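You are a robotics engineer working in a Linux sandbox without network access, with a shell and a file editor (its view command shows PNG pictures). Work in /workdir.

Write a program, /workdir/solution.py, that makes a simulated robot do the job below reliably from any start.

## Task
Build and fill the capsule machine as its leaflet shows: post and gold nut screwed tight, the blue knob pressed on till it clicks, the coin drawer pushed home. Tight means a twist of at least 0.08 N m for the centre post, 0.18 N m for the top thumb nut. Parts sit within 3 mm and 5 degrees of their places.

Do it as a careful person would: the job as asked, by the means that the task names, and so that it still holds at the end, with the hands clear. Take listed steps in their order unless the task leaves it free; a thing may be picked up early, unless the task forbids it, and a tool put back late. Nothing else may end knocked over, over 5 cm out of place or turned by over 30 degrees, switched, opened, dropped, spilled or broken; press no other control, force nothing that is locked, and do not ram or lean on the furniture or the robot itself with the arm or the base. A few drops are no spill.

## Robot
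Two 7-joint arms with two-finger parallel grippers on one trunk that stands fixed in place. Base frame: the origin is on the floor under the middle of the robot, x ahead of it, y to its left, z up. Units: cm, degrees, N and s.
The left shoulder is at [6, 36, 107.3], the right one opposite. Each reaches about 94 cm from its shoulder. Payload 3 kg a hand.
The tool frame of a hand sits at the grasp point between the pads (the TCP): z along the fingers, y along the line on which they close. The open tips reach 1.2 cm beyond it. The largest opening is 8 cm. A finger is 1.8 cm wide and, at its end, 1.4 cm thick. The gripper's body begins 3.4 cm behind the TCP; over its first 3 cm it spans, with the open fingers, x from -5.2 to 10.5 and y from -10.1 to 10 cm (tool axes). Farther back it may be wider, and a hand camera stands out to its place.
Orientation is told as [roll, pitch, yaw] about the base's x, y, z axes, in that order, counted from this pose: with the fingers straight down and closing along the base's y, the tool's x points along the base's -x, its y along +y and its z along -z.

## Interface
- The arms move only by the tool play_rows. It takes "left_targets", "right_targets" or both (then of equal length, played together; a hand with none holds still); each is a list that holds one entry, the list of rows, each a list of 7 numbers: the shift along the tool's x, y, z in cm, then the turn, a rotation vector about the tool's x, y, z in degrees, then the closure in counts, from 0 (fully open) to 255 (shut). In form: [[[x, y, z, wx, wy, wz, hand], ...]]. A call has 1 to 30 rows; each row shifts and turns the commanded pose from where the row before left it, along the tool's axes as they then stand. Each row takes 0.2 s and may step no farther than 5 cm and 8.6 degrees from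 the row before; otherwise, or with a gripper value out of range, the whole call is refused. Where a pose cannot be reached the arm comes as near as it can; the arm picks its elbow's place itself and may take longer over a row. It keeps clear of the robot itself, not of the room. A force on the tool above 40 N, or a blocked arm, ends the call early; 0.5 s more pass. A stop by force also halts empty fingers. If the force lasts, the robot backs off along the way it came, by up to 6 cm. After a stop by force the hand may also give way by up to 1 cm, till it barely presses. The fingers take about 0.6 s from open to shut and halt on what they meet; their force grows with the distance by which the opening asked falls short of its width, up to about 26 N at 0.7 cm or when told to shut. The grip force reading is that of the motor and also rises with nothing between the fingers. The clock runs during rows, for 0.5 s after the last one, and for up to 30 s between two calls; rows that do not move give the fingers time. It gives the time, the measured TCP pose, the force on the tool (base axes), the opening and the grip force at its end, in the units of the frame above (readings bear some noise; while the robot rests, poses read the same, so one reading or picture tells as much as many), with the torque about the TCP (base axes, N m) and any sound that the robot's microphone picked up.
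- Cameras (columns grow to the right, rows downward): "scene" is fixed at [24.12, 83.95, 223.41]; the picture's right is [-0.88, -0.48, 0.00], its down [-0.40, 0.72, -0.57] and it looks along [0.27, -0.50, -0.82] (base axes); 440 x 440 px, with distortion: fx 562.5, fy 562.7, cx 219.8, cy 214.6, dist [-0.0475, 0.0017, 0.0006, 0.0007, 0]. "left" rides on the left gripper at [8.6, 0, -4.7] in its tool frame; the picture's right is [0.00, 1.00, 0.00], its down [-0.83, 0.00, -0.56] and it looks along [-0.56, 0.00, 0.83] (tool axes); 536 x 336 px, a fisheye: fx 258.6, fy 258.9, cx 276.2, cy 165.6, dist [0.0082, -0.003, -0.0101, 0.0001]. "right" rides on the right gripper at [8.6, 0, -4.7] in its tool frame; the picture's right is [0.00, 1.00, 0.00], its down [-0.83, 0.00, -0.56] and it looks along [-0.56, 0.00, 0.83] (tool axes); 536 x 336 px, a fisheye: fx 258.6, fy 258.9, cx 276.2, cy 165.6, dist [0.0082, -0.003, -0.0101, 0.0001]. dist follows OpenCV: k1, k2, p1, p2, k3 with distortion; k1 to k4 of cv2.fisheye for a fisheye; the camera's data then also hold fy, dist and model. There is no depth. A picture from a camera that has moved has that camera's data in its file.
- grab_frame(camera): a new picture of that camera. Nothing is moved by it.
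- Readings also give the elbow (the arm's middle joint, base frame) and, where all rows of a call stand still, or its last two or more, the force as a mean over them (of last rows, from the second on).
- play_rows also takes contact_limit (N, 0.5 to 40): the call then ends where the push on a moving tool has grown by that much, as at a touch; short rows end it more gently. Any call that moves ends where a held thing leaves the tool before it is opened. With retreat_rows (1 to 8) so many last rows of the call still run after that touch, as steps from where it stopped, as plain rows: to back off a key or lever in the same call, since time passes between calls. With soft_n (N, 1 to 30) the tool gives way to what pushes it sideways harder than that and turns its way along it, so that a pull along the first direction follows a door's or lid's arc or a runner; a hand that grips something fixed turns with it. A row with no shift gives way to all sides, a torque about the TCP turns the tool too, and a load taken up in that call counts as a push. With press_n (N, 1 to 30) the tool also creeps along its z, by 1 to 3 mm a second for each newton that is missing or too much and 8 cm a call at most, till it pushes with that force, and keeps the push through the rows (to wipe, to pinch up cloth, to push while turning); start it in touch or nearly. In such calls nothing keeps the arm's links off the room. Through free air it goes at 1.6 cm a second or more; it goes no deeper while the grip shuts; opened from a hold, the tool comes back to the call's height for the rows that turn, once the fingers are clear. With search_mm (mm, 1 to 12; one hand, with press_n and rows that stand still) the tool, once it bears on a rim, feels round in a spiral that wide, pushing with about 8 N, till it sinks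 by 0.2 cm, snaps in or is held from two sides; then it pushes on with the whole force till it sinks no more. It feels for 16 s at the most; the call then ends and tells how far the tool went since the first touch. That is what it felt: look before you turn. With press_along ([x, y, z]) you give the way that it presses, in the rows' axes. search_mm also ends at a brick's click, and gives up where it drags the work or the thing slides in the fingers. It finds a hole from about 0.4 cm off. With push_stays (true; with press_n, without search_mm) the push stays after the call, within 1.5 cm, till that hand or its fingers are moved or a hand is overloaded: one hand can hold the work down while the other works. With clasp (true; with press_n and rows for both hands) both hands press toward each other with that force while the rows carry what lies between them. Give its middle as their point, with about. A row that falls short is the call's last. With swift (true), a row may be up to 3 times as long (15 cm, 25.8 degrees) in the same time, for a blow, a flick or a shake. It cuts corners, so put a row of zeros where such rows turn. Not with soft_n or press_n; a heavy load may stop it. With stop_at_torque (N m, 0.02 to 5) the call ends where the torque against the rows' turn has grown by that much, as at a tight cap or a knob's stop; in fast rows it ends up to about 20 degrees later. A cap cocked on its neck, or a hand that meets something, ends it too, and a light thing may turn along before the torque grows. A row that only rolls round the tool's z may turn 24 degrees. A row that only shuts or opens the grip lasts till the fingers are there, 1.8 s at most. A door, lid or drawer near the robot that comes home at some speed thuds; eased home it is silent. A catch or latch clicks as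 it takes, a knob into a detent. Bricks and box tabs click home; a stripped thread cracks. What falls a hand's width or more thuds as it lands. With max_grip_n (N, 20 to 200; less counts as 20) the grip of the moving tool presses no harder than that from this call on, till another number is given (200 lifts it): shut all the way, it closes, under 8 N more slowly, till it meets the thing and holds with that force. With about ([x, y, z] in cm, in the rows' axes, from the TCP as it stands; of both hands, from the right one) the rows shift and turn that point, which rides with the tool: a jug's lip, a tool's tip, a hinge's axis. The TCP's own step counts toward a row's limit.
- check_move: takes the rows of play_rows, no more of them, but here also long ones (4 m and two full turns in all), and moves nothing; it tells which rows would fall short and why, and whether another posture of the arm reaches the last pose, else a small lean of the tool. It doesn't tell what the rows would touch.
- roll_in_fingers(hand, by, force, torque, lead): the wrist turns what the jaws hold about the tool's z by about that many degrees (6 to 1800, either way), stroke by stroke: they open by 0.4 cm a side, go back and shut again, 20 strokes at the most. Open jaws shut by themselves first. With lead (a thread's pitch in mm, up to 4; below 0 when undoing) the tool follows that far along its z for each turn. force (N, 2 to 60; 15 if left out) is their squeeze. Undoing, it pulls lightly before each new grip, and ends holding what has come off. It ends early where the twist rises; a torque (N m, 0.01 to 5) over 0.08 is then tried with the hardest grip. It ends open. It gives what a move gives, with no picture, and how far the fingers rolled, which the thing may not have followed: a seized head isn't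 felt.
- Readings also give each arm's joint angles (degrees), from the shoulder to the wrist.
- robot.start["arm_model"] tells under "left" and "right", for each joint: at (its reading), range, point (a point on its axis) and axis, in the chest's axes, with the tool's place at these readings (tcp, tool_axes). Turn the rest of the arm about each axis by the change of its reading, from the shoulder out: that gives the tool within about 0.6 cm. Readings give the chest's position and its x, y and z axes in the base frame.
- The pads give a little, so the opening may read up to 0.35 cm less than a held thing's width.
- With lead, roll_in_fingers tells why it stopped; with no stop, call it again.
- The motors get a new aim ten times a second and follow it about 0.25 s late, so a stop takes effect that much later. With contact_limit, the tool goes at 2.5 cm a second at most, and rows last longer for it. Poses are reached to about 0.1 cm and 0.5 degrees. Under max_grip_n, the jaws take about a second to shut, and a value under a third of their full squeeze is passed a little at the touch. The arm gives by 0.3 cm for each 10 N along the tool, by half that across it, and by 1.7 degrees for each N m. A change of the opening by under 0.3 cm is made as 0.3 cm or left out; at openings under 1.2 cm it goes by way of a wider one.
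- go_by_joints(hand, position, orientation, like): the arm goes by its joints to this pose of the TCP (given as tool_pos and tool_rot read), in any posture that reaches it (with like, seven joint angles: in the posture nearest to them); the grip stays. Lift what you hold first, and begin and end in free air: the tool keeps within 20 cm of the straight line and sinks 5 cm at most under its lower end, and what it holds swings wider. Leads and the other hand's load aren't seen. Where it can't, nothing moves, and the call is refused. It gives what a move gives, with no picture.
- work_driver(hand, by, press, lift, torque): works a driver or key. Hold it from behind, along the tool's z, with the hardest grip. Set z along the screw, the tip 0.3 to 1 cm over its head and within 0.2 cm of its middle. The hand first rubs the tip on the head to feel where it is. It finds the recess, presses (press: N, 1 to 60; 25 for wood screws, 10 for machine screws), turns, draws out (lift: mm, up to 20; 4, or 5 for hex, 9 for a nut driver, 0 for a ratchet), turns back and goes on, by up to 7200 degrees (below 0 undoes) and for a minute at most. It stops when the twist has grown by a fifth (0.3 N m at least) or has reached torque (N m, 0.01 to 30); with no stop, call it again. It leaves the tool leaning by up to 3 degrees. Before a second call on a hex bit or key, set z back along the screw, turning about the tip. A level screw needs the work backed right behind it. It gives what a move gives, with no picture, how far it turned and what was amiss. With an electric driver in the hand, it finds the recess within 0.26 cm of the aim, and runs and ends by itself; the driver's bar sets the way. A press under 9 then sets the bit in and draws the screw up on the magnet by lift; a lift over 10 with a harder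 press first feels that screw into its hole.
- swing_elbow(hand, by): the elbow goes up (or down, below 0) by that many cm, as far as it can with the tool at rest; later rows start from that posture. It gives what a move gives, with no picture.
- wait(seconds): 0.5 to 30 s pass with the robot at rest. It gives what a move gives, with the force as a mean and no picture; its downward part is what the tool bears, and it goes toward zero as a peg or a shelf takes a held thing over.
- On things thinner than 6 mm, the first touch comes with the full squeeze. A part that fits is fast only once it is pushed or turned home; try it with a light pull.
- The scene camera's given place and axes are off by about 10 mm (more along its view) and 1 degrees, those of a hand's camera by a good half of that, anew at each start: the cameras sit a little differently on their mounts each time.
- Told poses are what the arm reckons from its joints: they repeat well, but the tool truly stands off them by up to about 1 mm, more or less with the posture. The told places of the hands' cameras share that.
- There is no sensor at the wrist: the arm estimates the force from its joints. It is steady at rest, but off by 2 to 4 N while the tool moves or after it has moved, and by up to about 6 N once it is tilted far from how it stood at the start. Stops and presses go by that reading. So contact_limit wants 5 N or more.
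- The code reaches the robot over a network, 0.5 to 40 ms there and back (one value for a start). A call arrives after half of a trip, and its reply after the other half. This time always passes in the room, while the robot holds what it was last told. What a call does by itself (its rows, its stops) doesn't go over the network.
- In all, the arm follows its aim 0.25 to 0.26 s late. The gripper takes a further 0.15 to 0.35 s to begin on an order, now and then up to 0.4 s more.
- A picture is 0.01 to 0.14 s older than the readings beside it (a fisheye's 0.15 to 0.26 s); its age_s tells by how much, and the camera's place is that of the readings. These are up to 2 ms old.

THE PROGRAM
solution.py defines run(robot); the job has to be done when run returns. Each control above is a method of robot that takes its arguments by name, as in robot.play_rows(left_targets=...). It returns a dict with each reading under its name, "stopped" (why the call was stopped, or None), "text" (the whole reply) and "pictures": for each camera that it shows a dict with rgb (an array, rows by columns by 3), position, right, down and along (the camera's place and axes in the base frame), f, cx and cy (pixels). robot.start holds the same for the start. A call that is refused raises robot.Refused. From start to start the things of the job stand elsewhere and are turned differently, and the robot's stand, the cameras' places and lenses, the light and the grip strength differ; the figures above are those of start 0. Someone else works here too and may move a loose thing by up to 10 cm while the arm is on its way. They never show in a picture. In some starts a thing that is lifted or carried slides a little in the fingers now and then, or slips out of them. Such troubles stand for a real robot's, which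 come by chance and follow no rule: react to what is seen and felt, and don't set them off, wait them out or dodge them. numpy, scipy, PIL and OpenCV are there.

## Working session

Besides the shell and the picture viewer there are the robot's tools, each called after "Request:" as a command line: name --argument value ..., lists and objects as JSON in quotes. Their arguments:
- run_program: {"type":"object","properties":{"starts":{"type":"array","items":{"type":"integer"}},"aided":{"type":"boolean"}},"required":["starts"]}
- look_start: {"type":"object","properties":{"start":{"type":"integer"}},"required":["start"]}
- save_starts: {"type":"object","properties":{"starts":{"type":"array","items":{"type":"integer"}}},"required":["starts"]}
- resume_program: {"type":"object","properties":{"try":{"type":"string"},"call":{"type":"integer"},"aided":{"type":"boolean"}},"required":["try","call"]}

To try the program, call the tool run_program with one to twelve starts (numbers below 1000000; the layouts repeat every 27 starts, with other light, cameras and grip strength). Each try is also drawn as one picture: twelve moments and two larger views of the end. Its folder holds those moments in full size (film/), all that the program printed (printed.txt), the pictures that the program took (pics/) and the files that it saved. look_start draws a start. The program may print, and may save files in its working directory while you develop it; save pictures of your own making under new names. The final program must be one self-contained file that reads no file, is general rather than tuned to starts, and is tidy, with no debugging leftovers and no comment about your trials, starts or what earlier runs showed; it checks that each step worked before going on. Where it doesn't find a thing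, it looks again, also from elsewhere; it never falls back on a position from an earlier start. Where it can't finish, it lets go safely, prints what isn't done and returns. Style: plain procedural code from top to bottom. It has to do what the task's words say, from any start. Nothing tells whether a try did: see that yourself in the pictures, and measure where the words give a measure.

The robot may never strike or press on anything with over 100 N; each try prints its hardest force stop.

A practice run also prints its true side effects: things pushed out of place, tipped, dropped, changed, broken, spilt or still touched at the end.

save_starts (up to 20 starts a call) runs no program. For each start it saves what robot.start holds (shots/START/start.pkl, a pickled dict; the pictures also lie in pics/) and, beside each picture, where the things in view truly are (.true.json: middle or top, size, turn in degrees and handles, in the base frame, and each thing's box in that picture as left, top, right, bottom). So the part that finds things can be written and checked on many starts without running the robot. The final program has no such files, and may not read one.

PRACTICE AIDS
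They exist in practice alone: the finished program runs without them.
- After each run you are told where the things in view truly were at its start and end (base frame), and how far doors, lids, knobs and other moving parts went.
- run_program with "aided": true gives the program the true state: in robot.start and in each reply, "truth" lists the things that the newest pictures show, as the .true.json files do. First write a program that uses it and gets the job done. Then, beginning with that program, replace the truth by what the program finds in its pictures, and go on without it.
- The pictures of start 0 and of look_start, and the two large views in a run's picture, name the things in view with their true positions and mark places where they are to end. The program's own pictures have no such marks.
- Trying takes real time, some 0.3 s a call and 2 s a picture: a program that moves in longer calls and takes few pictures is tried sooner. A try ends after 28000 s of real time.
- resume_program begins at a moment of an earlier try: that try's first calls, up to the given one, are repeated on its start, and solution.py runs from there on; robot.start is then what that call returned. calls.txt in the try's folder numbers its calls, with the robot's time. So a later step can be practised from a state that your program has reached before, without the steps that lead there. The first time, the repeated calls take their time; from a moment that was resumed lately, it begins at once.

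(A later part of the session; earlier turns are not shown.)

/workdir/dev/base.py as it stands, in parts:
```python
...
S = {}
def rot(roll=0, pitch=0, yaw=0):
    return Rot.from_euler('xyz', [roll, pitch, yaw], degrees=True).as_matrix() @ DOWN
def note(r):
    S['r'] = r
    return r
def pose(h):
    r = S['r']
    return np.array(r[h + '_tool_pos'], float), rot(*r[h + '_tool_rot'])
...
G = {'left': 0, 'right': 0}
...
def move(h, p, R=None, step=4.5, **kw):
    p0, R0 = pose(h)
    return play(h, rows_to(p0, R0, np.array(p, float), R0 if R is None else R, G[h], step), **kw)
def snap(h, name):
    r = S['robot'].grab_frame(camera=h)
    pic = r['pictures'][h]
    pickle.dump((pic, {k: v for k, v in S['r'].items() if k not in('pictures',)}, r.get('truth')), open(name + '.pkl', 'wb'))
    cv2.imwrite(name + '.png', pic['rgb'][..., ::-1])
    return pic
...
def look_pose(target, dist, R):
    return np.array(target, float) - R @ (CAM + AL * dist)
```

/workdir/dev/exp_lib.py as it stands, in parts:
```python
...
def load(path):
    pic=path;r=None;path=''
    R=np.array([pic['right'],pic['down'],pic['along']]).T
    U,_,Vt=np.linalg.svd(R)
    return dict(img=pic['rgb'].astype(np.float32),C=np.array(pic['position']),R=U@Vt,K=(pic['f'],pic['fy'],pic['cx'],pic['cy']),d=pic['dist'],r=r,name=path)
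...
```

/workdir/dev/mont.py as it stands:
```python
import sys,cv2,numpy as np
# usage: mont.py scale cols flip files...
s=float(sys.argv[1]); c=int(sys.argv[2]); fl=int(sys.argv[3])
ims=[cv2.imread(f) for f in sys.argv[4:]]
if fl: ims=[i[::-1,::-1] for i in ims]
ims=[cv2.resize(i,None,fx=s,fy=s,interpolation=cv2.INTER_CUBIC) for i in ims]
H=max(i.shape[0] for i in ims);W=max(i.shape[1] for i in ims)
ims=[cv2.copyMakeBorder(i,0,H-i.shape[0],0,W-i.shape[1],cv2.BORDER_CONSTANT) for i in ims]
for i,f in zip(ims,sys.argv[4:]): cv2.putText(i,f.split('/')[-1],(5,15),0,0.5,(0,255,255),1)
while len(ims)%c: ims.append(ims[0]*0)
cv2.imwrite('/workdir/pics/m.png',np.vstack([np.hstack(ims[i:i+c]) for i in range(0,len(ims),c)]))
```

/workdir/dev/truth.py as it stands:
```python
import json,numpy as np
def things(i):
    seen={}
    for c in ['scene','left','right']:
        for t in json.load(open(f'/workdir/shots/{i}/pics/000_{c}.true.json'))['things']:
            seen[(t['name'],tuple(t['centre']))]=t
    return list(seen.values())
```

View /workdir/runs/014_start0/film.png

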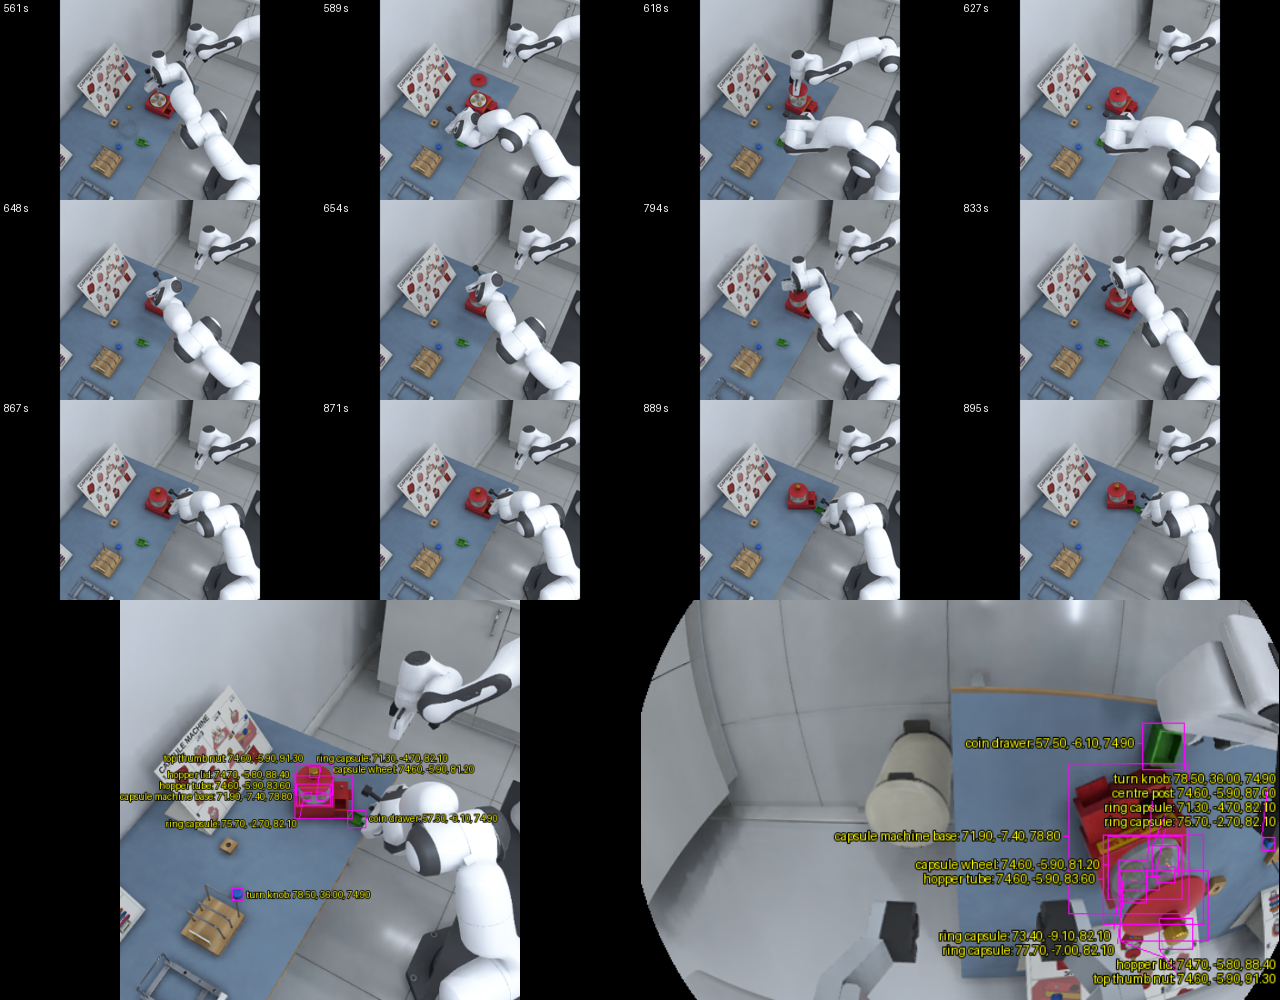

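```bash
cd /workdir; python dev/mont.py 1 3 1 runs/014_start0/k?.png runs/014_start0/w?.png
```

```text
(no output)
```

View /workdir/pics/m.png

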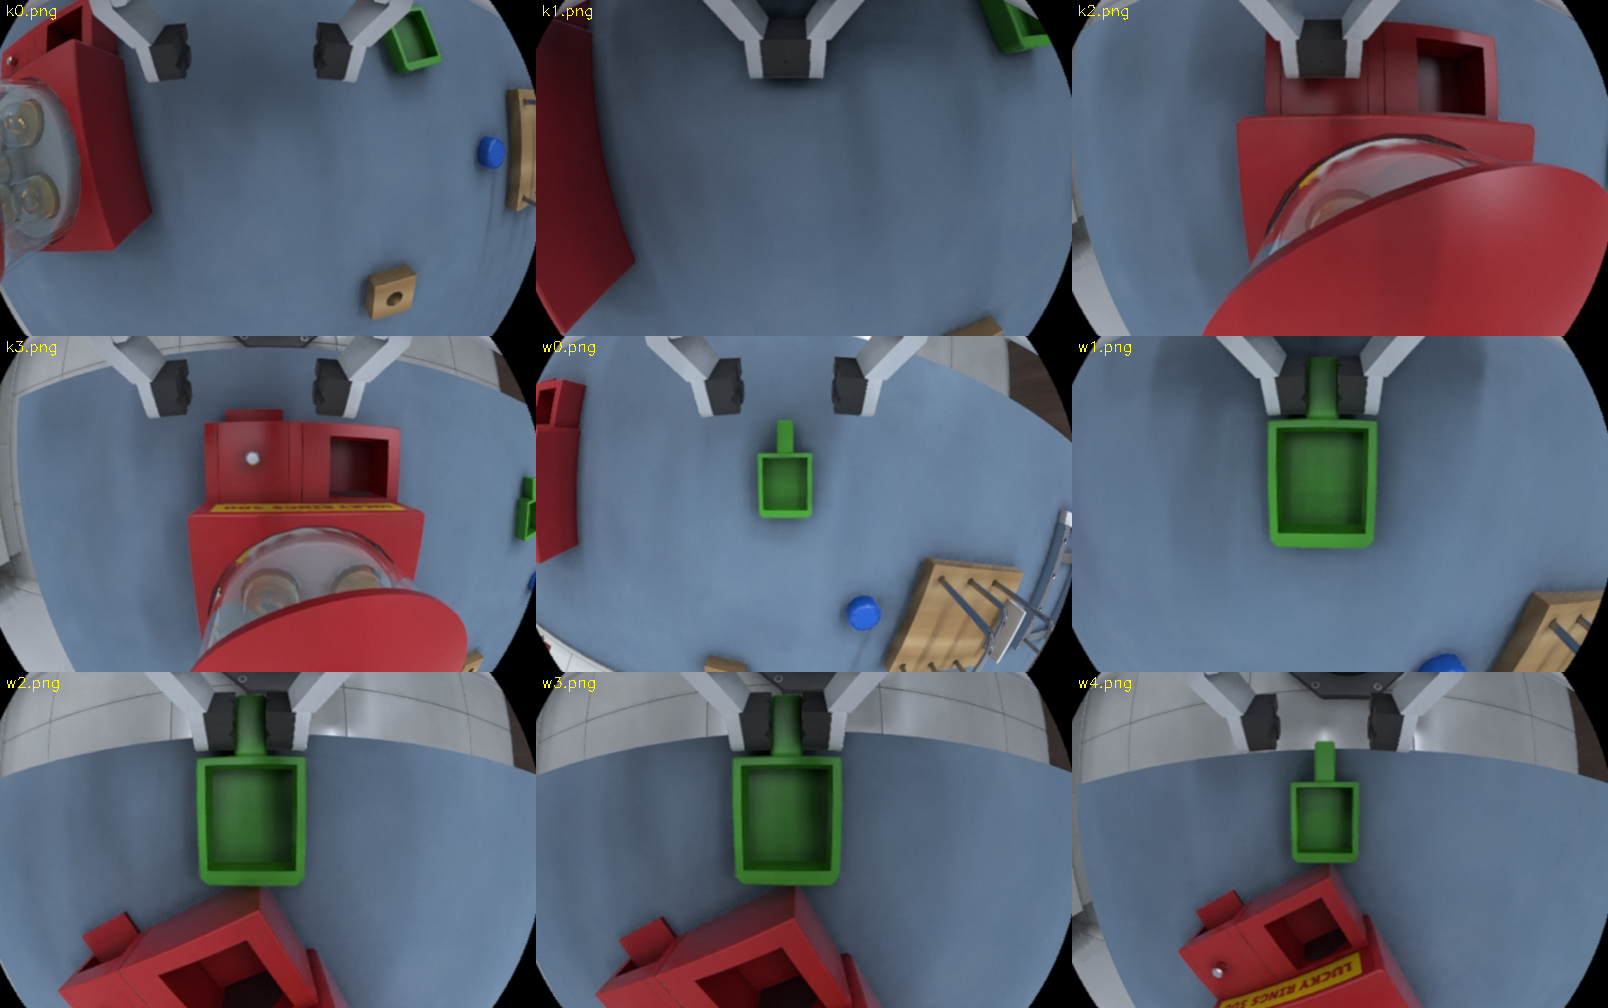

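```bash
cd /workdir; python dev/mont.py 0.75 4 1 $(for i in 1 2 3 4 5 6 7 8; do echo shots/$i/pics/000_left.png shots/$i/pics/000_right.png; done); cd dev; python -c "
from truth import *
import pickle
for i in range(14):
    s=pickle.load(open(f'/workdir/shots/{i}/start.pkl','rb'))
    print(i,s['left_tool_pos'],s['left_tool_rot'],s['right_tool_pos'],[ (t['name'][:12],t['centre'],t['yaw']) for t in things(i) if not any(k in t['name'] for k in ['capsule','hopper','nut','knob','drawer','centre post'])])
print(s.keys()); print(things(0)[0]); print({k:v for k,v in s['pictures']['left'].items() if k!='rgb'})
"
```

```text
0 [51.88, 25.77, 106.69] [0.0, 0.0, 0.0] [58.64, -27.13, 105.19] [('tall wire ho', [79.0, 42.6, 80.3], 0.0), ('low wire hoo', [79.0, 46.1, 78.5], 0.0), ('tall wire ho', [79.0, 50.2, 80.3], 0.0)]
1 [51.41, 26.33, 109.3] [-0.1, 0.0, 0.2] [50.49, -13.9, 110.54] [('tall wire ho', [79.0, 42.6, 80.3], 0.0), ('post holder', [77.5, 34.2, 75.0], -123.0), ('low wire hoo', [79.0, 46.1, 78.5], 0.0)]
2 [50.14, 25.57, 101.61] [0.0, 0.0, -0.1] [47.63, -21.69, 103.76] [('post holder', [77.0, 33.5, 75.0], -61.0), ('tall wire ho', [79.0, 42.6, 80.3], 0.0), ('low wire hoo', [79.0, 46.1, 78.5], 0.0), ('tall wire ho', [79.0, 50.2, 80.3], 0.0)]
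3 [58.93, 32.31, 100.64] [0.0, 0.0, 0.0] [57.75, -25.5, 100.7] [('tall wire ho', [79.0, 42.6, 80.3], 0.0), ('low wire hoo', [79.0, 46.1, 78.5], 0.0), ('tall wire ho', [79.0, 50.2, 80.3], 0.0), ('hoop block', [79.0, 48.0, 75.0], -90.0)]
4 [49.23, 30.72, 102.46] [0.0, 0.0, 0.0] [60.45, -14.75, 102.01] [('tall wire ho', [79.0, 42.6, 80.3], 0.0), ('post holder', [77.9, 33.3, 75.0], -104.0), ('low wire hoo', [79.0, 46.1, 78.5], 0.0), ('tall wire ho', [79.0, 50.2, 80.3], 0.0)]
5 [55.31, 30.61, 107.77] [-0.1, -0.1, 0.1] [59.14, -27.33, 106.59] [('tall wire ho', [79.0, 42.6, 80.3], 0.0), ('low wire hoo', [79.0, 46.1, 78.5], 0.0), ('tall wire ho', [79.0, 50.2, 80.3], 0.0), ('post holder', [82.7, 34.3, 75.0], -103.0)]
6 [48.17, 27.44, 104.98] [-0.1, 0.1, 0.1] [63.23, -28.27, 103.34] [('tall wire ho', [79.0, 42.6, 80.3], 0.0), ('post holder', [79.2, 33.3, 75.0], -91.0), ('low wire hoo', [79.0, 46.1, 78.5], 0.0), ('tall wire ho', [79.0, 50.2, 80.3], 0.0)]
7 [54.83, 22.34, 102.71] [0.0, 0.0, -0.1] [46.78, -22.8, 106.51] [('tall wire ho', [79.0, 42.6, 80.3], 0.0), ('low wire hoo', [79.0, 46.1, 78.5], 0.0), ('tall wire ho', [79.0, 50.2, 80.3], 0.0), ('hoop block', [79.0, 48.0, 75.0], -90.0)]
8 [49.47, 21.19, 104.4] [0.0, 0.0, 0.1] [47.61, -19.44, 101.95] [('tall wire ho', [79.0, 42.6, 80.3], 0.0)]
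9 [50.03, 25.27, 102.18] [0.0, 0.0, -0.2] [63.82, -25.76, 108.19] [('tall wire ho', [79.0, 42.6, 80.3], 0.0), ('low wire hoo', [79.0, 46.1, 78.5], 0.0), ('tall wire ho', [79.0, 50.2, 80.3], 0.0)]
10 [48.37, 21.97, 106.1] [0.0, 0.0, 0.1] [49.02, -15.38, 107.21] [('tall wire ho', [79.0, 42.6, 80.3], 0.0)]
11 [62.28, 31.33, 103.58] [0.0, 0.0, 0.0] [55.75, -14.7, 106.91] [('tall wire ho', [79.0, 42.6, 80.3], 0.0), ('low wire hoo', [79.0, 46.1, 78.5], 0.0), ('tall wire ho', [79.0, 50.2, 80.3], 0.0), ('post holder', [85.1, 36.0, 75.0], -65.0)]
12 [47.27, 25.66, 105.21] [0.0, -0.1, -0.1] [50.98, -17.25, 106.31] [('tall wire ho', [79.0, 42.6, 80.3], 0.0)]
13 [54.38, 32.22, 107.19] [-0.1, 0.0, 0.1] [46.89, -21.12, 108.81] [('tall wire ho', [79.0, 42.6, 80.3], 0.0), ('low wire hoo', [79.0, 46.1, 78.5], 0.0), ('tall wire ho', [79.0, 50.2, 80.3], 0.0), ('hoop block', [79.0, 48.0, 75.0], -90.0)]
dict_keys(['stopped', 'text', 't', 'left_tool_pos', 'left_tool_rot', 'left_ft_force', 'left_moment', 'left_width', 'left_grip_force', 'left_joint angles', 'left_elbow', 'right_tool_pos', 'right_tool_rot', 'right_ft_force', 'right_moment', 'right_width', 'right_grip_force', 'right_joint angles', 'right_elbow', 'chest position', 'chest axes', 'pictures', 'arm_model'])
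{'name': 'capsule machine base', 'centre': [75.0, -6.2, 78.8], 'size': [13.4, 19.7, 9.6], 'yaw': -84.0, 'tilt': 0, 'foot_top_z': [74.0, 83.5], 'box': [351, 118, 440, 235]}
{'position': array([ 45.72,  32.12, 111.91]), 'right': array([-0.0028,  1.    , -0.0011]), 'down': array([0.828 , 0.0029, 0.5608]), 'along': array([ 5.608e-01,  7.000e-04, -8.280e-01]), 'f': 258.6, 'cx': 276.2, 'cy': 165.6, 'fy': 258.9, 'dist': array([ 0.0082, -0.003 , -0.0101,  0.0001]), 'model': 'fisheye', 'age_s': 0.205}
```

View /workdir/pics/m.png

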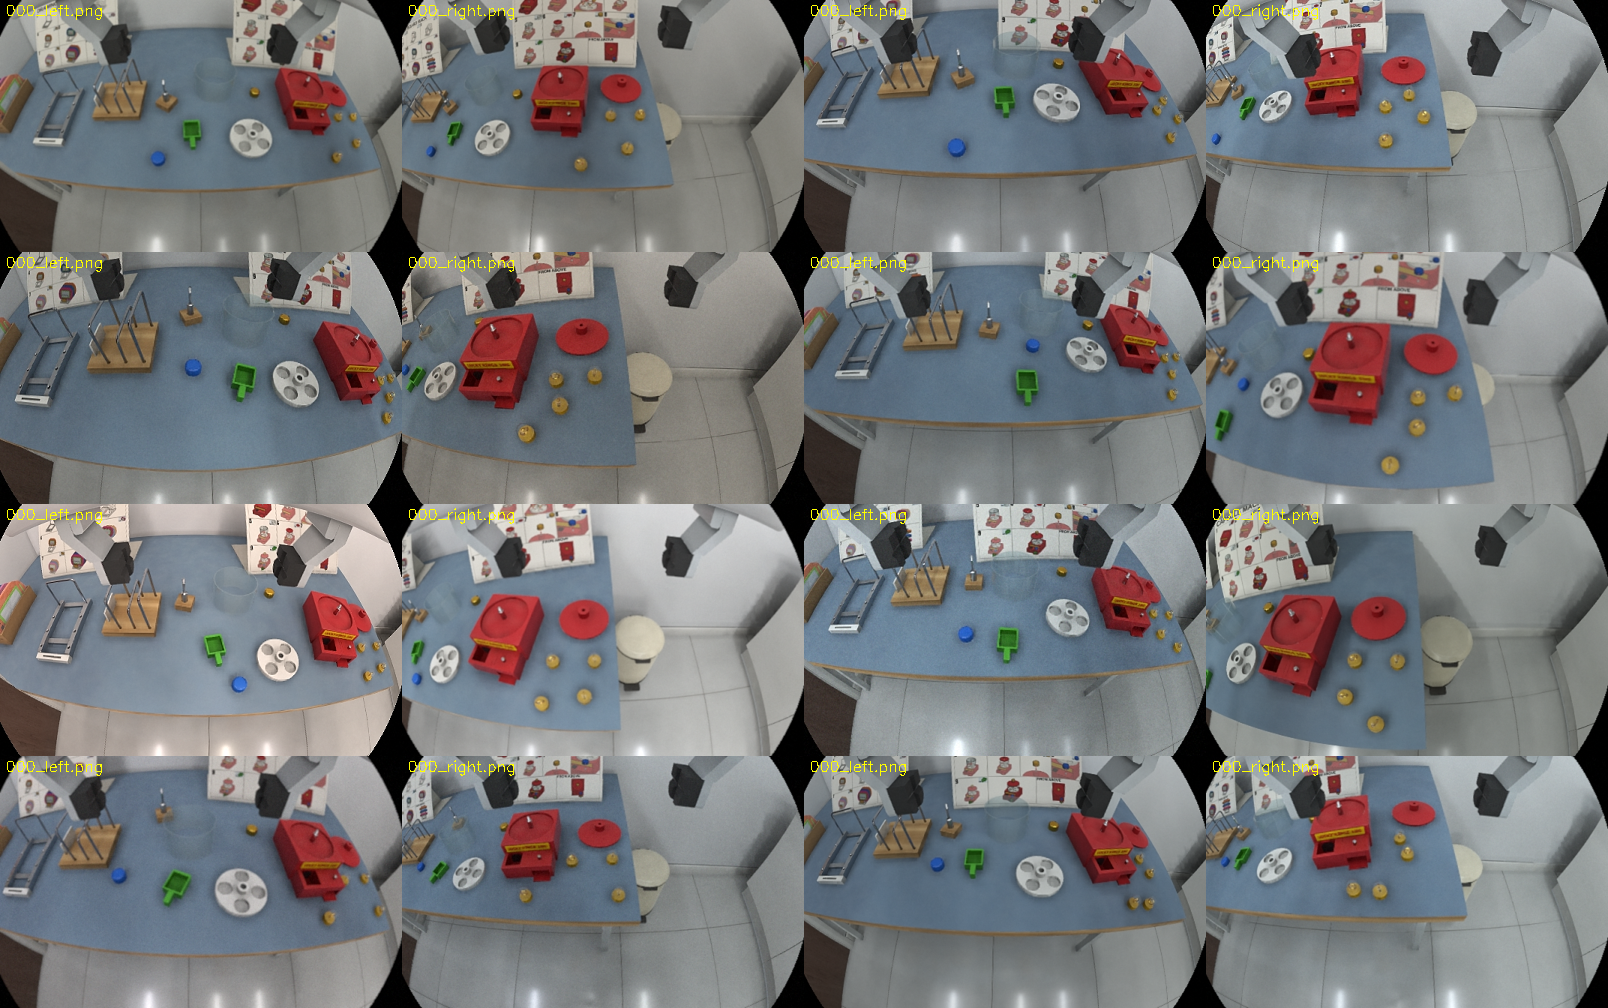

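```bash
cd /workdir; cat dev/base.py > solution.py; cat >> solution.py <<'EOF'

import time
def run(robot):
    S['robot']=robot; note(robot.start); t0=time.time()
    pickle.dump(robot.start,open('start.pkl','wb'))
    b=[t for t in robot.start['truth'] if 'base' in t['name']][0]
    T=np.array([b['centre'][0]+1,b['centre'][1],78.0])
    for h,s in (('right',-1),('left',1)):
        sh=np.array([6,36*s]); a0=np.degrees(np.arctan2(*(T[:2]-sh)[::-1]))
        plan=[]
        for dy,tilt,d,w in ((0,20,28,8),(75,0,24,8),(0,0,23,8),(-75,0,24,8),(-150,-35,24,4)):
            R=rot(0,-tilt,a0+s*dy); p=look_pose(T,d,R); p[2]=max(p[2],92)
            v=p[:2]-sh; L=np.linalg.norm(v); p[:2]=sh+v*min(1,76/L)
            plan.append((p,a0+s*dy,tilt,w))
        if s==1: plan+=[([68,14,96],-60,-15,0),([68,14,96],0,-15,8),([68,32,96],0,-15,8),([76,22,94],-20,0,8)]
        else: plan+=[([68,-20,96],60,-15,0),([68,-20,96],0,-15,8)]
        for i,(p,yaw,tilt,w) in enumerate(plan):
            G[h]=int(255*(1-w/8))
            move(h,p,rot(0,-tilt,yaw))
            r=note(robot.wait(seconds=0.5)); snap(h,h[0]+str(i))
            if np.linalg.norm(pose(h)[0]-p)>0.5: print(h,i,'short',pose(h)[0]-p)
        move(h,[52,36*s,104],rot())
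    print('wall',t0,time.time(),S['r']['t'])
EOF
```

```text
(no output)
```

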